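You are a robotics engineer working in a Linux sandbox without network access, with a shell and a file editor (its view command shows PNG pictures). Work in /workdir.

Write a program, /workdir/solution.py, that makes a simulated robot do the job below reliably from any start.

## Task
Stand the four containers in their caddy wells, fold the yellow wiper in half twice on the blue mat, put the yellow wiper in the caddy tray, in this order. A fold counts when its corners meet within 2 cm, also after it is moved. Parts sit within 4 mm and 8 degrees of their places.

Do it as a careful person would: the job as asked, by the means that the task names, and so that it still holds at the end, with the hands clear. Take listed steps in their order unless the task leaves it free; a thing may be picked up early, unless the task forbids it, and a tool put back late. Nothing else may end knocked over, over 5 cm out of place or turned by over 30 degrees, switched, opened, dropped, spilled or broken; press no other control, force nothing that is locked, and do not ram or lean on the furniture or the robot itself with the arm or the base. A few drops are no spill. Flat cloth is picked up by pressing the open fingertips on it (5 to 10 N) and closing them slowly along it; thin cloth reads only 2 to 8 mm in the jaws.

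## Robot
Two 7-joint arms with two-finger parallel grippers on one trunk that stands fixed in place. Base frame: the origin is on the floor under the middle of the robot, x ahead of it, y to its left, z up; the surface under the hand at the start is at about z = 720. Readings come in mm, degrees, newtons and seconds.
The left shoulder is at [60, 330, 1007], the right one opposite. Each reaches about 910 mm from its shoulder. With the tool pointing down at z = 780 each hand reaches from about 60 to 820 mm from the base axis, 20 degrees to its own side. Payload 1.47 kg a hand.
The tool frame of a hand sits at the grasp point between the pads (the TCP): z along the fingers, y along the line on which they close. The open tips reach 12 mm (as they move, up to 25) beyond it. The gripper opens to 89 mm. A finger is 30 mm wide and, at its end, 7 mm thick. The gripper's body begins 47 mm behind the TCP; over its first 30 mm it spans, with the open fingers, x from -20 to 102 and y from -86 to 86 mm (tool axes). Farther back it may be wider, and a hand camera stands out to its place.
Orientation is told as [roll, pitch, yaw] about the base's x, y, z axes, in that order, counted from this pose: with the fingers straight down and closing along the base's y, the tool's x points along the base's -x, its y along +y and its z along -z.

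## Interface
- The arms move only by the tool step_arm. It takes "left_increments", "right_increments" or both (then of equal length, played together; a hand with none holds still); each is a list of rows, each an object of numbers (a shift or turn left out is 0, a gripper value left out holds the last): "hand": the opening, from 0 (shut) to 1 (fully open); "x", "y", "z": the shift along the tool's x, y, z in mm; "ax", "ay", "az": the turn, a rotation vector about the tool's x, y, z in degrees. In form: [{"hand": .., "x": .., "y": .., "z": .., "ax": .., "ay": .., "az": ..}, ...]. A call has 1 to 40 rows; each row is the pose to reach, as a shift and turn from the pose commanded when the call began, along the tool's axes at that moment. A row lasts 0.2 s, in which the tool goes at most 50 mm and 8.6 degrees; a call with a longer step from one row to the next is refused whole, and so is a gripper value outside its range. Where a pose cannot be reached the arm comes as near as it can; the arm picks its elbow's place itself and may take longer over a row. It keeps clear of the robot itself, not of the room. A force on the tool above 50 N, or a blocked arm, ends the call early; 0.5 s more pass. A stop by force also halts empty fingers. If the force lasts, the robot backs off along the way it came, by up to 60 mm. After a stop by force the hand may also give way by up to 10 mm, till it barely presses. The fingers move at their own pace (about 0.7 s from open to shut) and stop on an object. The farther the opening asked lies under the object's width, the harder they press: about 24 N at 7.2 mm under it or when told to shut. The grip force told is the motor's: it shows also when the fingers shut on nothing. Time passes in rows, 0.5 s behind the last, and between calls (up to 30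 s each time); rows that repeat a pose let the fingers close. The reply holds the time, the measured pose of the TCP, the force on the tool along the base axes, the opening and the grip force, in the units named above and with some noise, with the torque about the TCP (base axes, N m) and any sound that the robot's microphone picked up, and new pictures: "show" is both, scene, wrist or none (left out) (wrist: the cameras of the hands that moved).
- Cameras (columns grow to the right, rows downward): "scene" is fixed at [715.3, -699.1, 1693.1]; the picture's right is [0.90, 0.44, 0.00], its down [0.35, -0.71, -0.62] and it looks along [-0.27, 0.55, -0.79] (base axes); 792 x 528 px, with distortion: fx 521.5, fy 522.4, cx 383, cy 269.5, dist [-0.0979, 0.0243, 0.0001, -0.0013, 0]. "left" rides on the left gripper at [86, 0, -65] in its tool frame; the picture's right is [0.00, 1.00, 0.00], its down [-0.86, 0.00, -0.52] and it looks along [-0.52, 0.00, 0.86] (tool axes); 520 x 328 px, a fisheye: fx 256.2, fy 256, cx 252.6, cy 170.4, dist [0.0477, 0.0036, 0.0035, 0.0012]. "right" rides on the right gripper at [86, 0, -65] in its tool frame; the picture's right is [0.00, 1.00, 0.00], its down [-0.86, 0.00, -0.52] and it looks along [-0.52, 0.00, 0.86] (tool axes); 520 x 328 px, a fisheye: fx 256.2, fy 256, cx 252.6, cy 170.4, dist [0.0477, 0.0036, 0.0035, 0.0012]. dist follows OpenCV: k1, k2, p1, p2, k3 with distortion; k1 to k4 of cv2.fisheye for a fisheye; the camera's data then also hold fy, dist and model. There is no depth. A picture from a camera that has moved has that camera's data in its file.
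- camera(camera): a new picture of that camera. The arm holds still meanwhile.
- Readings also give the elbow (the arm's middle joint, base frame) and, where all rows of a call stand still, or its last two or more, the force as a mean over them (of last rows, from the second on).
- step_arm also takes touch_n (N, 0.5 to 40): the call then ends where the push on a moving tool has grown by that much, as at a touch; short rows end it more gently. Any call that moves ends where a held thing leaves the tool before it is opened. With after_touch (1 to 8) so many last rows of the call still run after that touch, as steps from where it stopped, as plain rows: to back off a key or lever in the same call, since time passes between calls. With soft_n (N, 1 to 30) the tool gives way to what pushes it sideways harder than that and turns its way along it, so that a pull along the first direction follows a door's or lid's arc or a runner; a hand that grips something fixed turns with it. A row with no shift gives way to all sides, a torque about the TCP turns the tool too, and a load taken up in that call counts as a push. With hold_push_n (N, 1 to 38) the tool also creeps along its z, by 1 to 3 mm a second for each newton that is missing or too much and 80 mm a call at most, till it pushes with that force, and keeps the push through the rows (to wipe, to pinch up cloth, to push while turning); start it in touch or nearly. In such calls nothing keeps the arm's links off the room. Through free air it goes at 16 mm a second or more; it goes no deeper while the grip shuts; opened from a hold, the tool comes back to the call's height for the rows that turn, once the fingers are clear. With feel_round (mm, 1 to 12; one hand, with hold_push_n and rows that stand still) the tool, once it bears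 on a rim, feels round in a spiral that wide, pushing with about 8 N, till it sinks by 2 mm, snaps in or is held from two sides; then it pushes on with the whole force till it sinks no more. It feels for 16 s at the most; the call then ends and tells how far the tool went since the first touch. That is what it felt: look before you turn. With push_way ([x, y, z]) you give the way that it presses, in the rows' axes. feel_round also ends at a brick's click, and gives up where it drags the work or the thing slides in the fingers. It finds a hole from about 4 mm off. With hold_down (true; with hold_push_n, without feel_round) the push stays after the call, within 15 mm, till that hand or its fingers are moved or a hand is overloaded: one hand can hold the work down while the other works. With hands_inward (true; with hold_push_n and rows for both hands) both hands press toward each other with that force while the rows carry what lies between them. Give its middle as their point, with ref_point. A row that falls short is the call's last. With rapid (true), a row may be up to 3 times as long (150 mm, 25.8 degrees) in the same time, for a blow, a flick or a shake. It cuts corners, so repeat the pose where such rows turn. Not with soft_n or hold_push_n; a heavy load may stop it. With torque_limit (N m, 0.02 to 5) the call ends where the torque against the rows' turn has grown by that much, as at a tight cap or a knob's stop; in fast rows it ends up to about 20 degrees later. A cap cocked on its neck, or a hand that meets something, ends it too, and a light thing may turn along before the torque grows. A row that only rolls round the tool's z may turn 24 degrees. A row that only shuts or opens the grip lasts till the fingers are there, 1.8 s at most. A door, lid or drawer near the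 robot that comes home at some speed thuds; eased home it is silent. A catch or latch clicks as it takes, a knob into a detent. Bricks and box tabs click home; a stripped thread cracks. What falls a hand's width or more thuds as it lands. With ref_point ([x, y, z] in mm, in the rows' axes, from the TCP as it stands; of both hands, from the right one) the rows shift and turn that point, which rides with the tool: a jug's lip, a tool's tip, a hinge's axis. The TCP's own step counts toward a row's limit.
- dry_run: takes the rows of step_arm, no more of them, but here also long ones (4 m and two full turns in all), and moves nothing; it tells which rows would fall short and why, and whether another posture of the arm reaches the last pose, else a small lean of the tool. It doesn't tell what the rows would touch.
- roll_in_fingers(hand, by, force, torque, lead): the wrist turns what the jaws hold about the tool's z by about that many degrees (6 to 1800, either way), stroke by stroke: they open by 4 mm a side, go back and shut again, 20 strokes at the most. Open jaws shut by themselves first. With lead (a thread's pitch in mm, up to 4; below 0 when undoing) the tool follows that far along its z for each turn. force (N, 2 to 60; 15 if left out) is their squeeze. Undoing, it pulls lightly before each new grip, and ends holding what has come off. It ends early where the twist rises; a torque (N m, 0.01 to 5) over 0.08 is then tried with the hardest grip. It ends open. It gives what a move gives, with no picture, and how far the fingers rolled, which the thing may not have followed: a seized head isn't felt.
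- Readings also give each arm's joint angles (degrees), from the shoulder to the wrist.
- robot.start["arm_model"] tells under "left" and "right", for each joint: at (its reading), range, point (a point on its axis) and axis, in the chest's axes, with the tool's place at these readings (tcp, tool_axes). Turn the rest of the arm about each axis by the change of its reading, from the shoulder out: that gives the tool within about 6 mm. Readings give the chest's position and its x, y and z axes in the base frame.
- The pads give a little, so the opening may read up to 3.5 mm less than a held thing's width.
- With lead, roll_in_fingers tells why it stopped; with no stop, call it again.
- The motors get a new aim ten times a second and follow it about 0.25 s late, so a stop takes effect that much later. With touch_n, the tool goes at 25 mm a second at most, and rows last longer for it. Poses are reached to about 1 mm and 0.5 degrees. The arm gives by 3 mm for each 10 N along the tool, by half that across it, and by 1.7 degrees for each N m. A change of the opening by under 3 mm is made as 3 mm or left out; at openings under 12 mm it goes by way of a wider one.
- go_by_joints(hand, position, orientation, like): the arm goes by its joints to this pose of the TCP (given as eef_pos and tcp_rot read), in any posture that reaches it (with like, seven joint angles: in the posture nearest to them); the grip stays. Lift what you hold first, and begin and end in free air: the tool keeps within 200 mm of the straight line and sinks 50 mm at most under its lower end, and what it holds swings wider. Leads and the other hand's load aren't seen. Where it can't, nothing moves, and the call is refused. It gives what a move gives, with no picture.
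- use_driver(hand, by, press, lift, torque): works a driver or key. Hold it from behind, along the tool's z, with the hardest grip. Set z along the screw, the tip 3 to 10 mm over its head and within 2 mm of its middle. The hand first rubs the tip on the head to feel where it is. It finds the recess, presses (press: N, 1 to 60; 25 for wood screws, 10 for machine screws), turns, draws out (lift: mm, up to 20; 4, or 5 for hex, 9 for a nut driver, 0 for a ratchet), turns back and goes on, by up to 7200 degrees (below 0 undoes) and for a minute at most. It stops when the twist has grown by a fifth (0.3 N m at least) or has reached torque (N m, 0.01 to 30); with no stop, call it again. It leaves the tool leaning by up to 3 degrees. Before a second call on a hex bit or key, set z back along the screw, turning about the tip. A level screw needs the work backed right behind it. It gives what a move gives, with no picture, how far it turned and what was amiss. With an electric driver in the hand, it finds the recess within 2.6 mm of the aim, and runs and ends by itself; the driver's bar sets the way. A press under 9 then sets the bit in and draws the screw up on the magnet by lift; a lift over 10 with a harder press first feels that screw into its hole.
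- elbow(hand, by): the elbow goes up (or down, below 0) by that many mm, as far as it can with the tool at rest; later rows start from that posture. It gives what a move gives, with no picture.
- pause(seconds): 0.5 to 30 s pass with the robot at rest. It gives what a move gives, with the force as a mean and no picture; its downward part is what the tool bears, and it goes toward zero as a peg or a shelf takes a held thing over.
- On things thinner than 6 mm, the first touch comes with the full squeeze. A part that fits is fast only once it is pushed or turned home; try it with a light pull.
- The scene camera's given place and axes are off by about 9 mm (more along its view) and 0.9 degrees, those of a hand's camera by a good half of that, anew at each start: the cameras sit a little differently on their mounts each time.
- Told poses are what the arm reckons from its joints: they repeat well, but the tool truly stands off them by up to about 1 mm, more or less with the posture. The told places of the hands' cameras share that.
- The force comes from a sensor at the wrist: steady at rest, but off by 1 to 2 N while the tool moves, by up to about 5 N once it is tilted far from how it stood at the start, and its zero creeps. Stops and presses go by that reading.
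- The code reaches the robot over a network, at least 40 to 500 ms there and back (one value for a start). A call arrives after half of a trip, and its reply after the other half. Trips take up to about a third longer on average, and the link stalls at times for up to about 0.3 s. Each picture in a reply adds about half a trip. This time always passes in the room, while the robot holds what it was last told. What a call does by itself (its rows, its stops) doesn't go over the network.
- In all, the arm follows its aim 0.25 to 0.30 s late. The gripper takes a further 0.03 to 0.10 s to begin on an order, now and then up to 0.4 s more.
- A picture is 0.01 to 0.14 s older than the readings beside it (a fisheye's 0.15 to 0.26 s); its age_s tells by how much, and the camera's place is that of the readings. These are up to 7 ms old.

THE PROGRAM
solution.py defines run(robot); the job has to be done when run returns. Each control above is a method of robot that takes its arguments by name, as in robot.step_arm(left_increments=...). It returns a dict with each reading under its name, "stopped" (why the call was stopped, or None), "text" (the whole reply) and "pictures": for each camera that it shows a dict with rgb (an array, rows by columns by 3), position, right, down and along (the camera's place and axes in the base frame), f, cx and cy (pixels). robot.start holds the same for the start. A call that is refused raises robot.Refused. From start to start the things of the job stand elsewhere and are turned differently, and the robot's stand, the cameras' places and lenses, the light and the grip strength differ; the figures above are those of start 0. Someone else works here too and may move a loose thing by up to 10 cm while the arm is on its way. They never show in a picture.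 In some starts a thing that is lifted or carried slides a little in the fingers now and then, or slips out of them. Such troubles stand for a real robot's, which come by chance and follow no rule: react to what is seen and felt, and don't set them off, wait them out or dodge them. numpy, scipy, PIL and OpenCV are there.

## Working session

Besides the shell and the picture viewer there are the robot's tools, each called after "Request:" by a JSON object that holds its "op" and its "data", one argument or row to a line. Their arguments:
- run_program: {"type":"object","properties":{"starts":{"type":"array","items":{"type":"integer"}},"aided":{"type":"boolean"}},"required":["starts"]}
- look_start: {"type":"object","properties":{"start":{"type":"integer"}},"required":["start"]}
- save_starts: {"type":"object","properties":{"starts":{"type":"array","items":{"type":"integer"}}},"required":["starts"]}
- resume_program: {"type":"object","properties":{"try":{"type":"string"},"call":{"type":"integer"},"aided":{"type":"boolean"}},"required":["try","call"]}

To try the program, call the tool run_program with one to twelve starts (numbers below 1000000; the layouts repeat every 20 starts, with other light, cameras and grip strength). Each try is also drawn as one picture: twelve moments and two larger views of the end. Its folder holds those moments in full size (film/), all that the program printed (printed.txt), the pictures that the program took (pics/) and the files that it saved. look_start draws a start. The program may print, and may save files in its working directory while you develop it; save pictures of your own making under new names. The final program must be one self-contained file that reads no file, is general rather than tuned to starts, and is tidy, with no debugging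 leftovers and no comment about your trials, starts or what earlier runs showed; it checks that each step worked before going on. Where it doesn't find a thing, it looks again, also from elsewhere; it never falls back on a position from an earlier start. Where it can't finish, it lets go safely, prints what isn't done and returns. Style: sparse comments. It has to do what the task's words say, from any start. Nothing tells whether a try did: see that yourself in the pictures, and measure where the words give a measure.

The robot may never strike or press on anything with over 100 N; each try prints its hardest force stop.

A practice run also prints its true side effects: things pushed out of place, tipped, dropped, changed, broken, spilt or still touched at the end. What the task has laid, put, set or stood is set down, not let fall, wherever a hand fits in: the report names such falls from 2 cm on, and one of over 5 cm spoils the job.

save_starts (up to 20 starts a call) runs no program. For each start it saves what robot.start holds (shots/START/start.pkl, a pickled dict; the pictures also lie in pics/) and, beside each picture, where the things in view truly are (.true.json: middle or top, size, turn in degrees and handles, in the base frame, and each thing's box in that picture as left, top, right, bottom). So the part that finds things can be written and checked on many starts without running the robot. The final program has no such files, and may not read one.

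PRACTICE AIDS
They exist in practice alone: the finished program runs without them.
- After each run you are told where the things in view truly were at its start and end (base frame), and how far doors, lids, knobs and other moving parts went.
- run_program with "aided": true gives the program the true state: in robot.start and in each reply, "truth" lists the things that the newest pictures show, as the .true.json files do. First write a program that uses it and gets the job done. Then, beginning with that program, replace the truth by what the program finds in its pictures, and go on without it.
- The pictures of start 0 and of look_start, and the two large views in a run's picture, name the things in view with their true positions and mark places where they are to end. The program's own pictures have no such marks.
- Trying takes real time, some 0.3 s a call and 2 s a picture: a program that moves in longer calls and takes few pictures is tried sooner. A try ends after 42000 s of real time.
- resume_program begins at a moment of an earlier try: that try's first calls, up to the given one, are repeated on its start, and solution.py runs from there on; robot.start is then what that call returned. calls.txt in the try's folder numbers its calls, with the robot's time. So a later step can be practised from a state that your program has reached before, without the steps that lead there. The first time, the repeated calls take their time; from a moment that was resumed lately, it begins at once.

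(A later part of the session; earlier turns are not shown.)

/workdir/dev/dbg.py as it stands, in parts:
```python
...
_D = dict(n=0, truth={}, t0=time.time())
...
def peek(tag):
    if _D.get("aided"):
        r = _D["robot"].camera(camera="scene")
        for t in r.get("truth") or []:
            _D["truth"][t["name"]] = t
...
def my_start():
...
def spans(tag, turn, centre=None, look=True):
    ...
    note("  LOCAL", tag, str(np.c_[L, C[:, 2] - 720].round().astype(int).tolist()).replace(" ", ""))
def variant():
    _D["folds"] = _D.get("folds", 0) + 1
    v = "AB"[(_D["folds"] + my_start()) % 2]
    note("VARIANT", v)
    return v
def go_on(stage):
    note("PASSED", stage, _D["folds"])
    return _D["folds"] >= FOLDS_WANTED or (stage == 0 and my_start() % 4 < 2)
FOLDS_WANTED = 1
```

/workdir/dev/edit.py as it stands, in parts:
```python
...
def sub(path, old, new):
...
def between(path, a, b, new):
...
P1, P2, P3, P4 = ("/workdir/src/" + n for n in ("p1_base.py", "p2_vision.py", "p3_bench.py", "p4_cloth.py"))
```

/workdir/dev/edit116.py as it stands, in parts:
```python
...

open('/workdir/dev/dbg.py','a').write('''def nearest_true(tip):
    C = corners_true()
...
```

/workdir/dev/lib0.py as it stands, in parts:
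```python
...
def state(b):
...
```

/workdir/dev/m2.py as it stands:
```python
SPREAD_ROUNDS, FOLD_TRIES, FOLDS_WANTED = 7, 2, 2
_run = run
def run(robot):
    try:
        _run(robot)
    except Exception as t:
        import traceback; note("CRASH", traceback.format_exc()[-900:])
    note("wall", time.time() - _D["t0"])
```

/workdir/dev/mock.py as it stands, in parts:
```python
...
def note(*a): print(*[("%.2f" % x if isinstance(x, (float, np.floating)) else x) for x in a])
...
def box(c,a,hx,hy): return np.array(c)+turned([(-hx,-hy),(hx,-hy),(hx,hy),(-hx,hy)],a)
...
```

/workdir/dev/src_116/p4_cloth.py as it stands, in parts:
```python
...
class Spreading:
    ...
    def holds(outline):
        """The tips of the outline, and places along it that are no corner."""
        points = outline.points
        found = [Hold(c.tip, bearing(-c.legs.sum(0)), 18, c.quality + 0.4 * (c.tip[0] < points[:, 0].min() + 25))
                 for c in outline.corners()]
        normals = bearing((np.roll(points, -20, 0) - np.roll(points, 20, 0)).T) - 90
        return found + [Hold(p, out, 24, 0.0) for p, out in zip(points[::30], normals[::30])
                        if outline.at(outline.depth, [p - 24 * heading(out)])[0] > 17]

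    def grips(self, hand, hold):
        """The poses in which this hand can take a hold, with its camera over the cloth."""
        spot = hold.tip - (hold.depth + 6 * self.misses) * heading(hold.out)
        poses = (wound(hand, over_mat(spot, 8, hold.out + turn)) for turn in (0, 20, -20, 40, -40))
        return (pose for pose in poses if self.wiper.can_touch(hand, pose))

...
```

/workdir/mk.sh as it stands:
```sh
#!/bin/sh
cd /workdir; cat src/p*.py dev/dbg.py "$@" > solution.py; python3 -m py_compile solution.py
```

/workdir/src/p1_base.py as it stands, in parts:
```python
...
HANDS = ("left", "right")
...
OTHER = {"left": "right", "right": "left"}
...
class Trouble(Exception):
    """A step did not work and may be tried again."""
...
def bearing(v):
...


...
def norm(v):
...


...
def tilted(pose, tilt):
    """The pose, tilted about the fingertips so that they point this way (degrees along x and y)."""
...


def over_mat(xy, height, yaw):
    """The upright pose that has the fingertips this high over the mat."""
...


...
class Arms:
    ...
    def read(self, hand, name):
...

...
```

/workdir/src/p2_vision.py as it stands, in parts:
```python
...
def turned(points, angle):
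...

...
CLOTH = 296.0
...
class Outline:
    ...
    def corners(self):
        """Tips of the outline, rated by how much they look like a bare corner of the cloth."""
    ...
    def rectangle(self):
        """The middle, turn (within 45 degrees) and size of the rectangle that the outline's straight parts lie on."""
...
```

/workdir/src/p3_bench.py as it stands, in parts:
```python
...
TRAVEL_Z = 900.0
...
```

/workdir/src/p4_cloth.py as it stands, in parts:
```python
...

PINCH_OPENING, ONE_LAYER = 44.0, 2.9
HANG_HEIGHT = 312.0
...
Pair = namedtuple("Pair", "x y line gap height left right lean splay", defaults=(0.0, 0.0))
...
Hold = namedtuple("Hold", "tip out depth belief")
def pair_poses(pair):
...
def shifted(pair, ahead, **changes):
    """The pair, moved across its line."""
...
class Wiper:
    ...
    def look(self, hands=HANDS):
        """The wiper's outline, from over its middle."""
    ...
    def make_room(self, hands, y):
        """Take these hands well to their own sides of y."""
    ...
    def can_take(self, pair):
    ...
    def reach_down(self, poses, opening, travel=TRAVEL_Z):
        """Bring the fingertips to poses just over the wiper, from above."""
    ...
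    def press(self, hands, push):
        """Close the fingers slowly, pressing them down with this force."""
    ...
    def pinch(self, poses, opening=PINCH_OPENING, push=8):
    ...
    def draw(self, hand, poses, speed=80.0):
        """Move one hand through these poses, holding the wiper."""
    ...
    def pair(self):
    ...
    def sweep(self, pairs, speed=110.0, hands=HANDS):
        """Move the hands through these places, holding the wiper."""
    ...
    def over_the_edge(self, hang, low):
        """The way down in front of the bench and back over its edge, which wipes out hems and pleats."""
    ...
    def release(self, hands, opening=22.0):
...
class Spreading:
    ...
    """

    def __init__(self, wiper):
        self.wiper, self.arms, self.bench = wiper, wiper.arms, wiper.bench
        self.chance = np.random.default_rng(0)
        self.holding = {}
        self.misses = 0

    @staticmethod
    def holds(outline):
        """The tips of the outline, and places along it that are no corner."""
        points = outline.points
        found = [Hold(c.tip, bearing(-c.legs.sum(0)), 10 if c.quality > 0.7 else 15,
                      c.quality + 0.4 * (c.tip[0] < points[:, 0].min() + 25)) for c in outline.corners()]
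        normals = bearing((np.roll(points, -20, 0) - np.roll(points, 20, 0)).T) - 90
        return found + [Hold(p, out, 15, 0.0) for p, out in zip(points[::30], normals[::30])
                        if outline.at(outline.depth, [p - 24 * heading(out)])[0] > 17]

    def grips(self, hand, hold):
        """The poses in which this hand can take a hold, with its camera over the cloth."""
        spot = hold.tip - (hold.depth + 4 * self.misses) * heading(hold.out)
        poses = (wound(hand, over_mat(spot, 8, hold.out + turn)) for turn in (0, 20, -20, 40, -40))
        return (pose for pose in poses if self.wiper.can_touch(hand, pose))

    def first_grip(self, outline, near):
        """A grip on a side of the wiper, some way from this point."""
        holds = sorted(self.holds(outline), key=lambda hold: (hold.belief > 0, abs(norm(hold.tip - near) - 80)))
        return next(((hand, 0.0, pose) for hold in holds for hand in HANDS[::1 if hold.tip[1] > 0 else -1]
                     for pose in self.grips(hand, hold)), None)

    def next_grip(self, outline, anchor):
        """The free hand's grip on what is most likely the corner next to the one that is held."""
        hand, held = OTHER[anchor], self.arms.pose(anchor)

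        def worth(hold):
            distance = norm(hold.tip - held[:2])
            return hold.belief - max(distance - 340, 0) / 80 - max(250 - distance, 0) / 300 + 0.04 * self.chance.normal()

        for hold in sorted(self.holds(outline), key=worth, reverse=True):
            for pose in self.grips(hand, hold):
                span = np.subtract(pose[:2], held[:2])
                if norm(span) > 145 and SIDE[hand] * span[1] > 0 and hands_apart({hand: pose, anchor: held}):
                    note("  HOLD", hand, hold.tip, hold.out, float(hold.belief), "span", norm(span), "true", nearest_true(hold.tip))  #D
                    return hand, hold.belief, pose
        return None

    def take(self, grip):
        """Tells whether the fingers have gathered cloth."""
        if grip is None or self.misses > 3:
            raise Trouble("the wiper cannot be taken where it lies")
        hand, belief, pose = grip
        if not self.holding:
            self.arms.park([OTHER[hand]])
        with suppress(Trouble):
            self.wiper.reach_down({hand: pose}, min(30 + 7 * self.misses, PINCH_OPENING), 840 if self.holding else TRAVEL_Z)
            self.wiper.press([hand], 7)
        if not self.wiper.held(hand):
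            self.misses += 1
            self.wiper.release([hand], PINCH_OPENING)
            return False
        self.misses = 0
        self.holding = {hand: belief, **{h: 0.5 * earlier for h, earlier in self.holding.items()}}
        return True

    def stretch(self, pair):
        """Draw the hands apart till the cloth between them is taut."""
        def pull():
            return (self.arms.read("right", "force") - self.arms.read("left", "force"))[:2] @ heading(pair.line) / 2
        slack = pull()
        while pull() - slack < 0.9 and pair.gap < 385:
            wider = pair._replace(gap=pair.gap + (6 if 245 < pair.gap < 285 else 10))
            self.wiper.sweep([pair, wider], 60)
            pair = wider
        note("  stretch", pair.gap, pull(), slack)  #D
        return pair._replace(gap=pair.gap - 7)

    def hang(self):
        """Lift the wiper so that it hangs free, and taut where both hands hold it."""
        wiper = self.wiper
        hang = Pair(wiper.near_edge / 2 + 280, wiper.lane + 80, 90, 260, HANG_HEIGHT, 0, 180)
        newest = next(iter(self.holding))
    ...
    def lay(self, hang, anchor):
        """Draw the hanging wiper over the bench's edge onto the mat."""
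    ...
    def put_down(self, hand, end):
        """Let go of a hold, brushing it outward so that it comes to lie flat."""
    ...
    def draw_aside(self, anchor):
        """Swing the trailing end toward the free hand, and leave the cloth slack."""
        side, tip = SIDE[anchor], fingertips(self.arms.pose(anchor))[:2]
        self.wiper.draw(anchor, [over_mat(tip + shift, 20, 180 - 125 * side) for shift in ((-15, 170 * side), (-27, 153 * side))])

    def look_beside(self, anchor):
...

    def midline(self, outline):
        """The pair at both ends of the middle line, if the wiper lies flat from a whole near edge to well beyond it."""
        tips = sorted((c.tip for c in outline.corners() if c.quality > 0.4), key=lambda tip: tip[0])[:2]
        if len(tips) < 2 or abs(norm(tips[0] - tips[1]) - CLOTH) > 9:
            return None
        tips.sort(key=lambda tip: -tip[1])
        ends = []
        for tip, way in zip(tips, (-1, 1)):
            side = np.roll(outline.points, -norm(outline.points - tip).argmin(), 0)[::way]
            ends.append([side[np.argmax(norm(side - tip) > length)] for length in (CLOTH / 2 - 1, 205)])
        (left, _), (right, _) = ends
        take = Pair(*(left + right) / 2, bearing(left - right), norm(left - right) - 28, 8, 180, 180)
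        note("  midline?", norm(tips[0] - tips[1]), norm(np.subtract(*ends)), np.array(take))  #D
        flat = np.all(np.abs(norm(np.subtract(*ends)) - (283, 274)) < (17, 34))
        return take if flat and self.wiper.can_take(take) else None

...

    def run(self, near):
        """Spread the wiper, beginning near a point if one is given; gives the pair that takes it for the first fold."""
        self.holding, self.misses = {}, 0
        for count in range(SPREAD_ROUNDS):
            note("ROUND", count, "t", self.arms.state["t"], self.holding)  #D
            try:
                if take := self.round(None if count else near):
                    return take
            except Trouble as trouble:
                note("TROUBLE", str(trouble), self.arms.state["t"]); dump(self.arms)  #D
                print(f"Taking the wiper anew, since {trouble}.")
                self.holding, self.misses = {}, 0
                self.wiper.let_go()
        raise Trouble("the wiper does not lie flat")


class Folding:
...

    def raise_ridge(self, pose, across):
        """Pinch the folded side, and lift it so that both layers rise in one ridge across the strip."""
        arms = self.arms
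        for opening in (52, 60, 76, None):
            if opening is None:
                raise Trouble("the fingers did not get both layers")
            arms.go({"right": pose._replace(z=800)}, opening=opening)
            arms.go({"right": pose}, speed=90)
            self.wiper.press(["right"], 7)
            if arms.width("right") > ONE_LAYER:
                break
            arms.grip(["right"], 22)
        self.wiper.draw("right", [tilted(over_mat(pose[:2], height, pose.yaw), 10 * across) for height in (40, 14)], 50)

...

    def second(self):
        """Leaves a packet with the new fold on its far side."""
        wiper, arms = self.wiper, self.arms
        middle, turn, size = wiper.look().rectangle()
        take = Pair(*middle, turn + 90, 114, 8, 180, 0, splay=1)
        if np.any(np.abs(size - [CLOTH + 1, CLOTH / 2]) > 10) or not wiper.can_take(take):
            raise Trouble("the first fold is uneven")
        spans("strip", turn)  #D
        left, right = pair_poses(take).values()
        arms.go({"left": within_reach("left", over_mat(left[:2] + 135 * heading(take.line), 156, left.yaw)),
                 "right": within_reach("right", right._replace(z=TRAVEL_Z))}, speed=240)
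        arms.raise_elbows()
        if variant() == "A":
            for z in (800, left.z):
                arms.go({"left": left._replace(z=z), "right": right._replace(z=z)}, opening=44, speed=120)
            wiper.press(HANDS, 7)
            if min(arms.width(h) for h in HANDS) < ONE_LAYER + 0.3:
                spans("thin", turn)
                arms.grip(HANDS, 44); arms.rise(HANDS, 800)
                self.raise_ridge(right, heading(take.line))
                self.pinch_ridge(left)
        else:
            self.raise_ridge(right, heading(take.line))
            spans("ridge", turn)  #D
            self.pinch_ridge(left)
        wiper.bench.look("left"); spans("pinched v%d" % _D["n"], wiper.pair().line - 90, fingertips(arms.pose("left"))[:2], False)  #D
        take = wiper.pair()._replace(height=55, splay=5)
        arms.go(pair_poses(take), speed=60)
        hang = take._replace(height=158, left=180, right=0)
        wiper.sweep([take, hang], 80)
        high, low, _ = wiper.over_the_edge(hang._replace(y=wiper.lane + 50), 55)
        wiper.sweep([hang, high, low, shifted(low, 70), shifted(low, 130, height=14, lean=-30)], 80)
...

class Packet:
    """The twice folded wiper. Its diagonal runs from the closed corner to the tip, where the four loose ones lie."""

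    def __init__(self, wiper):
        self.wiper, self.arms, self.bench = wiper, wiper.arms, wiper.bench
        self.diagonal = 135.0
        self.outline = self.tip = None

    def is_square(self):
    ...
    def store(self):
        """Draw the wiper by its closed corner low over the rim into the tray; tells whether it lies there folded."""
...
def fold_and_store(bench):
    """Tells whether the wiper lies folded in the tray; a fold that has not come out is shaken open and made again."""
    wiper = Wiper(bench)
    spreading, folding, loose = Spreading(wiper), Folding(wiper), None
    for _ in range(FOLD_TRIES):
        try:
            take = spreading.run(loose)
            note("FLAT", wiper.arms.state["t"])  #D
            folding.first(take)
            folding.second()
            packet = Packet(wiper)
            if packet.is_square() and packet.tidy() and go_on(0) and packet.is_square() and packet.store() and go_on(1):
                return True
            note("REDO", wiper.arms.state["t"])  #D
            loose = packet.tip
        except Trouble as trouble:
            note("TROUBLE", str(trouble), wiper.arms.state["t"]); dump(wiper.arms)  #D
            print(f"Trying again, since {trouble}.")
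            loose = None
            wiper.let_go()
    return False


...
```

View /workdir/dev/m.png

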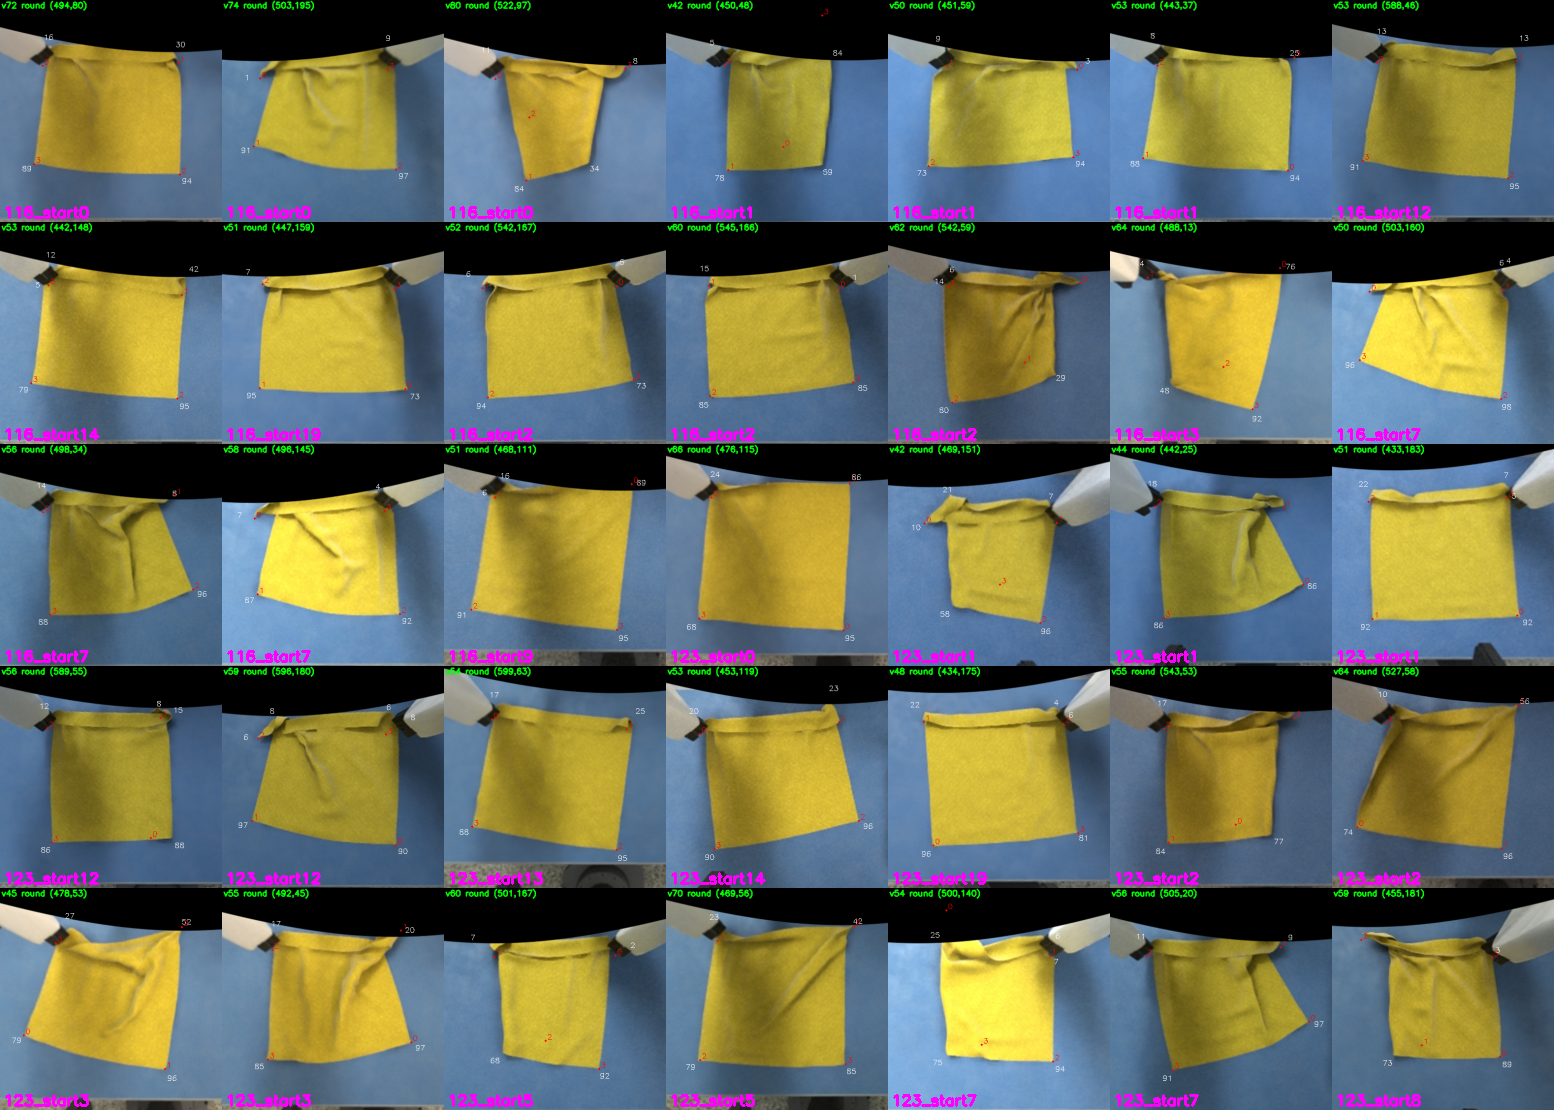

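```bash
cd /workdir && cp -r src dev/src_123 && cat > dev/edit127.py <<'E'
exec(open('/workdir/dev/edit.py').read())
sub(P4, '''        found = [Hold(c.tip, bearing(-c.legs.sum(0)), 10 if c.quality > 0.7 else 15,
                      c.quality + 0.4 * (c.tip[0] < points[:, 0].min() + 25)) for c in outline.corners()]''',
'''        found = [Hold(c.tip, bearing(-c.legs.sum(0)), 18, c.quality + 0.4 * (c.tip[0] < points[:, 0].min() + 25))
                 for c in outline.corners()]''')
sub(P4, "Hold(p, out, 15, 0.0)", "Hold(p, out, 24, 0.0)")
sub(P4, "(hold.depth + 4 * self.misses)", "(hold.depth + 6 * self.misses)")
sub(P4, '''        with suppress(Trouble):
            self.wiper.reach_down({hand: pose}, min(30 + 7 * self.misses, PINCH_OPENING), 840 if self.holding else TRAVEL_Z)
            self.wiper.press([hand], 7)
''', '''        self.wiper.reach_down({hand: pose}, PINCH_OPENING, 840 if self.holding else TRAVEL_Z)
        self.wiper.press([hand], 7)
''')
sub(P4, "self.misses > 3", "self.misses > 2")
sub(P4, '''        self.wiper.draw(anchor, [over_mat(tip + shift, 20, 180 - 125 * side) for shift in ((-15, 170 * side), (-27, 153 * side))])''',
'''        out, slack = (over_mat(tip + shift, 20, 180 - 125 * side) for shift in ((-15, 170 * side), (-27, 153 * side)))
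        self.wiper.draw(anchor, [out, tilted(slack, (0, -22 * (anchor == "left")))])''')
between(P4, "    def midline(self, outline):", "    def run(self, near):", '''    @staticmethod
    def crossing(outline, length):
        """The pair at both sides of the wiper, this far from its near edge; None unless that edge lies whole."""
        tips = sorted((c.tip for c in outline.corners() if c.quality > 0.4), key=lambda tip: tip[0])[:2]
        if len(tips) < 2 or abs(norm(tips[0] - tips[1]) - CLOTH + 3) > 10:
            return None
        ends = []
        for tip, way in zip(sorted(tips, key=lambda tip: -tip[1]), (-1, 1)):
            side = np.roll(outline.points, -norm(outline.points - tip).argmin(), 0)[::way]
            ends.append(side[np.argmax(norm(side - tip) > length - 1)])
        left, right = ends
        return Pair(*(left + right) / 2, bearing(left - right), norm(left - right) - 28, 8, 180, 180)

    def midline(self, outline):
        """The pair at both ends of the middle line, if the wiper lies flat to well beyond it."""
        take, beyond = (self.crossing(outline, length) for length in (CLOTH / 2, 205))
        if take: note("  midline?", self.crossing(outline, 1).gap + 28, take.gap + 28, beyond.gap + 28, np.array(take))  #D
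        flat = take and all(CLOTH - short < pair.gap + 28 < CLOTH + 8 for pair, short in ((take, 18), (beyond, 23)))
        return take if flat and self.wiper.can_take(take) else None

    def hemline(self, outline):
        take = self.crossing(outline, CLOTH / 8)
        return take if take and take.gap > 235 and self.wiper.can_take(take) else None

    def turn_over(self, take):
        """Lift the wiper along its near edge, so that it hangs without pleats, and lay it out from there."""
        wiper = self.wiper
        wiper.pinch(pair_poses(take))
        self.holding = dict.fromkeys(HANDS, 1.0)
        hang = take._replace(x=take.x + 40, line=90, gap=CLOTH - 30, height=275)
        wiper.sweep([wiper.pair(), take._replace(gap=hang.gap, height=50), hang])
        peek("turn hang")  #D
        self.lay(hang, "left")
        self.holding = {}
        wiper.release(HANDS, 34)

    def hand_over(self):
        """Lay the wiper out from the new hold, and keep only the better hold unless a whole edge has come to lie."""
        hang, anchor = self.hang(), max(self.holding, key=self.holding.get)
        peek("hang")  #D
        end = self.lay(hang, anchor)
        if len(self.holding) == 2:
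            self.put_down(OTHER[anchor], end)
            if 215 < end.gap < 300 and self.hemline(self.look_beside(anchor)):
                self.put_down(anchor, end)
        if self.holding:
            self.draw_aside(anchor)

    def round(self, near):
        """Take a new hold and lay the wiper out again, unless it is ready to be folded."""
        if self.holding:
            anchor, = self.holding
            grip = self.next_grip(self.look_beside(anchor), anchor)
        else:
            outline = self.wiper.look()
            if take := self.midline(outline):
                return take
            if take := self.hemline(outline):
                return self.turn_over(take)
            grip = self.first_grip(outline, self.chance.choice(outline.points) if near is None else near)
        if self.take(grip):
            self.hand_over()
        return None

''')
between(P4, "    def raise_ridge(self, pose, across):", "class Packet:", '''    def second(self):
        """Leaves a packet with the new fold on its far side. A wide pinch takes both layers and lets neither turn."""
        wiper = self.wiper
        outline = wiper.look()
        middle, turn, size = outline.rectangle()
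        flaw = np.abs((np.abs(turned(outline.points - middle, -turn)) - size / 2).max(1)).max()
        take = Pair(*middle, turn + 90, 0, 1, 0, 180)
        spans("strip flaw %.1f" % flaw, turn, None, False)  #D
        opening = variant()  #D
        if np.any(np.abs(size - [CLOTH, CLOTH / 2 - 2]) > 8) or flaw > 9:
            raise Trouble("the first fold is uneven")
        wiper.make_room(["right"], middle[1])
        wiper.pinch({"left": pair_poses(take)["left"]}, opening, 7)
        wiper.bench.look("left"); spans("pinched v%d" % _D["n"], turn, middle, False)  #D
        hang = take._replace(height=150)
        high, low, _ = wiper.over_the_edge(hang._replace(y=wiper.lane + 30), 55)
        laid = [shifted(low, ahead, height=13, lean=-30) for ahead in (130, 260)]
        wiper.make_room(["right"], high.y)
        wiper.sweep([take, hang, high, low, shifted(low, 70), *laid], 80, ["left"])
        wiper.release(["left"])
        wiper.spot = np.array(shifted(laid[-1], -50)[:2])


''')
sub(P4, "PINCH_OPENING, ONE_LAYER = 44.0, 2.9", "PINCH_OPENING = 44.0")
sub(P4, '''            note("ROUND", count, "t", self.arms.state["t"], self.holding)  #D''', '''            note("ROUND", count, "t", self.arms.state["t"], self.holding); time_up(self.arms.state["t"] + (0 if count else 150))  #D''')
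sub(P4, " and go_on(0) and ", " and ")
sub(P4, "packet.store() and go_on(1):", "packet.store() and go_on():")
s=open('/workdir/dev/dbg.py').read()
s=s[:s.index('def variant():')]+'''def variant():
    _D["folds"] = _D.get("folds", 0) + 1
    v = VARIANTS[(_D["folds"] + my_start()) % len(VARIANTS)]
    note("VARIANT", v)
    return v
def go_on():
    note("PASSED", _D["folds"])
    return _D["folds"] >= FOLDS_WANTED
class TimeUp(Exception): pass
def time_up(t):
    if t > TIME_CAP: raise TimeUp()
FOLDS_WANTED, TIME_CAP, VARIANTS = 1, 1e9, [76]
'''
open('/workdir/dev/dbg.py','w').write(s)
open('/workdir/dev/m2.py','w').write('''SPREAD_ROUNDS, FOLD_TRIES, FOLDS_WANTED, TIME_CAP, VARIANTS = 20, 6, 3, 740, [76, 84]
_run = run
def run(robot):
    try:
        _run(robot)
    except TimeUp:
        note("RESULT timeup")
    except Exception as t:
        import traceback; note("CRASH", traceback.format_exc()[-900:])
    note("wall", time.time() - _D["t0"])
''')
E
python3 dev/edit127.py && ./mk.sh dev/m2.py && cat dev/mock.py dev/edit.py
```

```text
import sys,os,pickle,glob
os.makedirs('/tmp/mock_start0',exist_ok=True); os.chdir('/tmp/mock_start0')
exec(open('/workdir/solution.py').read())
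PIC=pickle.load(open('/workdir/runs/115_start5/v047_right.pkl','rb'))[0]
def note(*a): print(*[("%.2f" % x if isinstance(x, (float, np.floating)) else x) for x in a])
class Mock:
    class Refused(Exception): pass
    def __init__(s):
        s.p={'left':np.array([380,550,1020.]),'right':np.array([380,-480,1020.])}; s.R={h:tool_axes(180) for h in HANDS}
        s.w={h:89. for h in HANDS}; s.t=0; s.j={h:0. for h in HANDS}; s.poly=None; s.start=s.reply()
    def pose(s,h):
        r,p,y=Rotation.from_matrix(s.R[h]*[-1,1,-1]).as_euler('xyz',degrees=True); return Pose(*s.p[h],y,p,r)
    def reply(s):
        d=dict(t=s.t,stopped=None,text='')
        for h in HANDS:
            q=s.pose(h); gap=norm(s.p['left']-s.p['right'])
            d.update({h+'_eef_pos':s.p[h].copy(),h+'_tcp_rot':[q.roll,q.pitch,q.yaw],h+'_grip_width':s.w[h],h+'_gripper_force':20,h+'_force':[0,-SIDE[h]*2*(gap>268),0],h+'_joint angles':[0]*6+[SIDE[h]*s.j[h]],h+'_elbow':SHOULDER[h]})
        return d
    def step_arm(s,**k):
        base={h:(s.p[h].copy(),s.R[h].copy()) for h in HANDS}; warn=set()
        n=max(len(k.get(h+'_increments',[])) for h in HANDS)
        for i in range(n):
            for h in HANDS:
                if h+'_increments' not in k: continue
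                r=k[h+'_increments'][i]; p,R=base[h]
                s.p[h]=p+R@[r.get(a,0) for a in 'xyz']; s.R[h]=R@Rotation.from_rotvec([r.get('a'+a,0) for a in 'xyz'],degrees=True).as_matrix()
                if 'hand' in r: s.w[h]=max(r['hand']*89,4.0)
                q=s.pose(h); s.j[h]+=wrap(wrist_turn(h,q)-s.j[h])
                if not 168<arm_span(h,q)<649: warn.add((h,'span',int(arm_span(h,q))//10*10))
                if abs(s.j[h])>160: warn.add((h,'wrist',int(s.j[h])//10*10))
                if q.x<178 and abs(q.y)<120 and q.z<1100 : warn.add((h,'body',int(q.x)//20*20))
                g=B.clearance([q],44,B.obstacles())[0]
                if g<6: warn.add((h,'gap',int(g)))
            L,Rr=s.pose('left'),s.pose('right')
            pts=np.concatenate([np.array(list(itertools.product(np.linspace(lo[0],hi[0],5),np.linspace(-hi[1],hi[1],5),np.linspace(lo[2],hi[2],5)))) for lo,hi in hand_boxes(10)])@s.R['left'].T+s.p['left']
            m=B.middle; B.middle=2000; g=B.clearance([Rr],10,pts)[0]; B.middle=m
            if g<8: warn.add(('hands',int(g)))
        if warn: print('     WARN',sorted(warn,key=str),[np.round(s.pose(h)).astype(int).tolist() for h in HANDS],[f.name for f in __import__('traceback').extract_stack()[-7:-3]])
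        s.t+=0.2*n+0.7
        return s.reply()
    def go_by_joints(s,hand,position,orientation,like):
        s.p[hand]=np.array(position); s.R[hand]=tool_axes(180); return s.reply()
    def camera(s,camera):
        R=s.R[camera]; pic=dict(PIC,position=s.p[camera]+R@CAMERA_MOUNT,right=R@[0,1,0],down=R@unit(np.array([-.86,0,-.52])),along=R@unit(np.array([-.52,0,.86])))
        v=View(pic); poly=np.array(s.poly(),float)
        pts=np.concatenate([np.linspace(a,b,30) for a,b in zip(poly,np.roll(poly,-1,0))])
        im=np.zeros((328,520,3),np.uint8); im[:]=(85,125,170)
        cv2.fillPoly(im,[(v.project(lift(pts,722))*16).astype(np.int32)],(200,170,40),cv2.LINE_AA,4)
        return dict(pictures={camera:dict(pic,rgb=im)})
def box(c,a,hx,hy): return np.array(c)+turned([(-hx,-hy),(hx,-hy),(hx,hy),(-hx,hy)],a)
for mx,my in eval(sys.argv[1]):
    print('=====',mx,my)
    M=Mock(); B=Bench(M); B.middle=mx; B.caddy=np.array([mx-60,my-310,0.]); B.seated=set(CONTAINERS); B.heap=np.array([[mx-30.,my]])
    st=dict(n=0,poly=box((mx-30,my),30,80,90))
    M.poly=lambda: st['poly']
    def wrapf(cls,name,after):
        f=cls.__dict__.get('_o'+name) or getattr(cls,name); setattr(cls,'_o'+name,f)
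        def g(self,*a):
            r=f(self,*a); after(self,r,*a); return r
        setattr(cls,name,g)
    def a1(self,r,anchor):
        tip=fingertips(self.arms.pose(anchor))[:2]; s=SIDE[anchor]; c=tip+285*heading(180+50*s)
        st['poly']=[tip,c,c+200*heading(180+140*s)]
    def a2(self,end,*a):
        st['n']+=1
        st['poly']=box((end.x-135,end.y),3,146,146) if st['n']>=int(sys.argv[2]) else box((end.x-100,end.y),20,80,120)
    wrapf(Spreading,'draw_aside',a1); wrapf(Spreading,'lay',a2)
    wrapf(Folding,'first',lambda self,r,*a: st.update(poly=box(self.wiper.spot,12,147,72)))
    wrapf(Folding,'second',lambda self,r,*a: st.update(poly=box(self.wiper.spot,0,73,73)))
    f=Wiper.__dict__.get('_od') or Wiper.draw; Wiper._od=f
    def dr(self,hand,poses,speed=80.):
        f(self,hand,poses,speed)
        if speed==40: st.update(poly=box(B.caddy[:2],-20,73,73))
    Wiper.draw=dr
    print(fold_and_store(B), M.t)
import re
def sub(path, old, new):
    s = open(path).read()
    assert s.count(old) == 1, (path, s.count(old), old[:70])
    open(path, "w").write(s.replace(old, new))
def between(path, a, b, new):
    s = open(path).read()
    assert s.count(a) == 1, (path, s.count(a), a)
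    i = s.index(a); j = s.index(b, i + 1)
    open(path, "w").write(s[:i] + new + s[j:])
P1, P2, P3, P4 = ("/workdir/src/" + n for n in ("p1_base.py", "p2_vision.py", "p3_bench.py", "p4_cloth.py"))
```

```bash
cd /workdir && python3 - <<'E'
s=open('dev/mock.py').read()
s=s.replace("""        st['poly']=box((end.x-135,end.y),3,146,146) if st['n']>=int(sys.argv[2]) else box((end.x-100,end.y),20,80,120)""",
"""        k=st['n']-int(sys.argv[2])
        st['poly']=box((end.x-115,end.y),3,128,146) if k>0 else np.array([(-245,-147),(10,-120),(10,120),(-245,147)])+end[:2] if k==0 else box((end.x-100,end.y),20,80,120)""")
s=s.replace("def note(*a)","FOLDS_WANTED=1\ndef note(*a)")
open('dev/mock.py','w').write(s)
E
python3 dev/mock.py "[(430,70),(630,-30),(430,-130)]" 3 2>&1 | cut -c1-250
```

```text
===== 430 70
ROUND 0 t 0 {}
  press {'left': (4.0, 752.0)}
ROUND 1 t 32.50 {'left': 0.0}
  HOLD right [339.3 209.3] -174.89 1.37 span 280.13 true None
  press {'right': (4.0, 752.0)}
  stretch 269.94 2.00 0.00
ROUND 2 t 70.10 {'right': np.float64(1.3674518823823427)}
  HOLD left [339.1 220.3] 174.80 1.39 span 273.21 true None
  press {'left': (4.0, 752.0)}
  stretch 270.21 2.00 0.00
     WARN [('left', 'gap', 4)] [[574, 302, 756, 130, 0, 0], [360, 38, 1031, -180, 19, 0]] ['round', 'hand_over', 'put_down', 'move']
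     WARN [('left', 'gap', 4)] [[574, 302, 756, 130, 0, 0], [360, 38, 1031, -180, 19, 0]] ['round', 'hand_over', 'put_down', 'release']
ROUND 3 t 105.90 {}
  midline? 293.84 263.95 252.12 [451.  146.3  90.  235.9   8.  180.  180.    0.    0. ]
  press {'left': (4.0, 752.0), 'right': (4.0, 752.0)}
ROUND 4 t 132.70 {}
  midline? 291.73 292.47 292.43 [453.6 148.7  93.3 264.5   8.  180.  180.    0.    0. ]
FLAT 138.10
  press {'left': (4.0, 752.0), 'right': (4.0, 752.0)}
  rect [400.5 138.9] 12.02 [295. 145.]
VARIANT 84
  press {'left': (4.0, 745.0)}
  rect [389.9 130.1] -0.06 [147.5 147.5]
  PACKET size [147.5 147.5] diagonal 134.94 true None
  MEASURE v12 fan 1.85 curl -0.56 true None
  rect [390.6 129.4] 0.04 [145.5 147. ]
  PACKET size [145.5 147. ] diagonal 135.04 true None
  press {'right': (4.0, 750.0)}
  rect [ 369.9 -239.9] -19.73 [146. 146.]
  PACKET size [146. 146.] diagonal 115.27 true None
  MEASURE v17 fan 1.88 curl -2.41 true None
PASSED 1
True 243.5000000000001
===== 630 -30
ROUND 0 t 0 {}
  press {'left': (4.0, 752.0)}
ROUND 1 t 31.30 {'left': 0.0}
  HOLD right [514.1 110.3] -175.63 1.38 span 279.84 true None
  press {'right': (4.0, 752.0)}
  stretch 269.66 2.00 0.00
ROUND 2 t 67.70 {'right': np.float64(1.3833111346255862)}
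  HOLD left [514. 120.] 175.30 1.38 span 272.88 true None
  press {'left': (4.0, 752.0)}
  stretch 269.88 2.00 0.00
ROUND 3 t 102.90 {}
  midline? 293.84 263.95 252.12 [626.   46.5  90.  235.9   8.  180.  180.    0.    0. ]
  press {'left': (4.0, 752.0), 'right': (4.0, 752.0)}
ROUND 4 t 129.70 {}
  midline? 291.73 292.47 292.43 [628.6  49.   93.3 264.5   8.  180.  180.    0.    0. ]
FLAT 135.70
  press {'left': (4.0, 752.0), 'right': (4.0, 752.0)}
  rect [600.5 164.2] 12.02 [295. 145.]
VARIANT 76
  press {'left': (4.0, 745.0)}
  rect [589.9  30.4] -0.06 [147.5 147.5]
  PACKET size [147.5 147.5] diagonal 134.94 true None
  MEASURE v30 fan 1.86 curl 0.63 true None
  rect [590.6  29.7] 0.04 [145.5 147. ]
  PACKET size [145.5 147. ] diagonal 135.04 true None
  press {'right': (4.0, 750.0)}
  rect [ 569.9 -339.9] -19.73 [146. 146.]
  PACKET size [146. 146.] diagonal 115.27 true None
  MEASURE v35 fan 1.88 curl -2.41 true None
PASSED 2
True 245.1000000000001
===== 430 -130
ROUND 0 t 0 {}
  press {'right': (4.0, 752.0)}
ROUND 1 t 30.00 {'right': 0.0}
  HOLD left [339.1 120.6] 174.80 1.39 span 273.21 true None
  press {'left': (4.0, 752.0)}
  stretch 270.21 2.00 0.00
ROUND 2 t 66.00 {'left': np.float64(1.3878362692051827)}
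  HOLD right [339.3 112.8] -174.89 1.37 span 280.13 true None
  press {'right': (4.0, 752.0)}
  stretch 269.94 2.00 0.00
     WARN [('right', 'gap', 4)] [[360, 295, 1031, 180, 19, 0], [574, 31, 756, -130, 0, 0]] ['round', 'hand_over', 'put_down', 'move']
     WARN [('right', 'gap', 4)] [[360, 295, 1031, 180, 19, 0], [574, 31, 756, -130, 0, 0]] ['round', 'hand_over', 'put_down', 'release']
ROUND 3 t 102.40 {}
  midline? 293.84 263.95 252.12 [451.  186.5  90.  235.9   8.  180.  180.    0.    0. ]
  press {'left': (4.0, 752.0), 'right': (4.0, 752.0)}
ROUND 4 t 129.20 {}
  midline? 291.73 292.47 292.43 [453.6  49.   93.3 264.5   8.  180.  180.    0.    0. ]
FLAT 134.60
  press {'left': (4.0, 752.0), 'right': (4.0, 752.0)}
  rect [400.5  39.2] 12.02 [295. 145.]
VARIANT 84
  press {'left': (4.0, 745.0)}
  rect [389.9  30.4] -0.06 [147.5 147.5]
  PACKET size [147.5 147.5] diagonal 134.94 true None
  MEASURE v47 fan 1.89 curl -0.20 true None
  rect [390.6  29.7] 0.04 [145.5 147. ]
  PACKET size [145.5 147. ] diagonal 135.04 true None
  press {'right': (4.0, 750.0)}
  rect [ 369.9 -439.9] -19.75 [146. 146.]
  PACKET size [146. 146.] diagonal 115.25 true None
     WARN [('right', 'span', 150)] [[400, 380, 980, 135, 0, 0], [275, -237, 787, 115, 35, 0]] ['store', 'measure', 'look_from', 'move']
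  MEASURE v52 fan 2.79 curl -2.44 true None
PASSED 3
True 241.20000000000013
```

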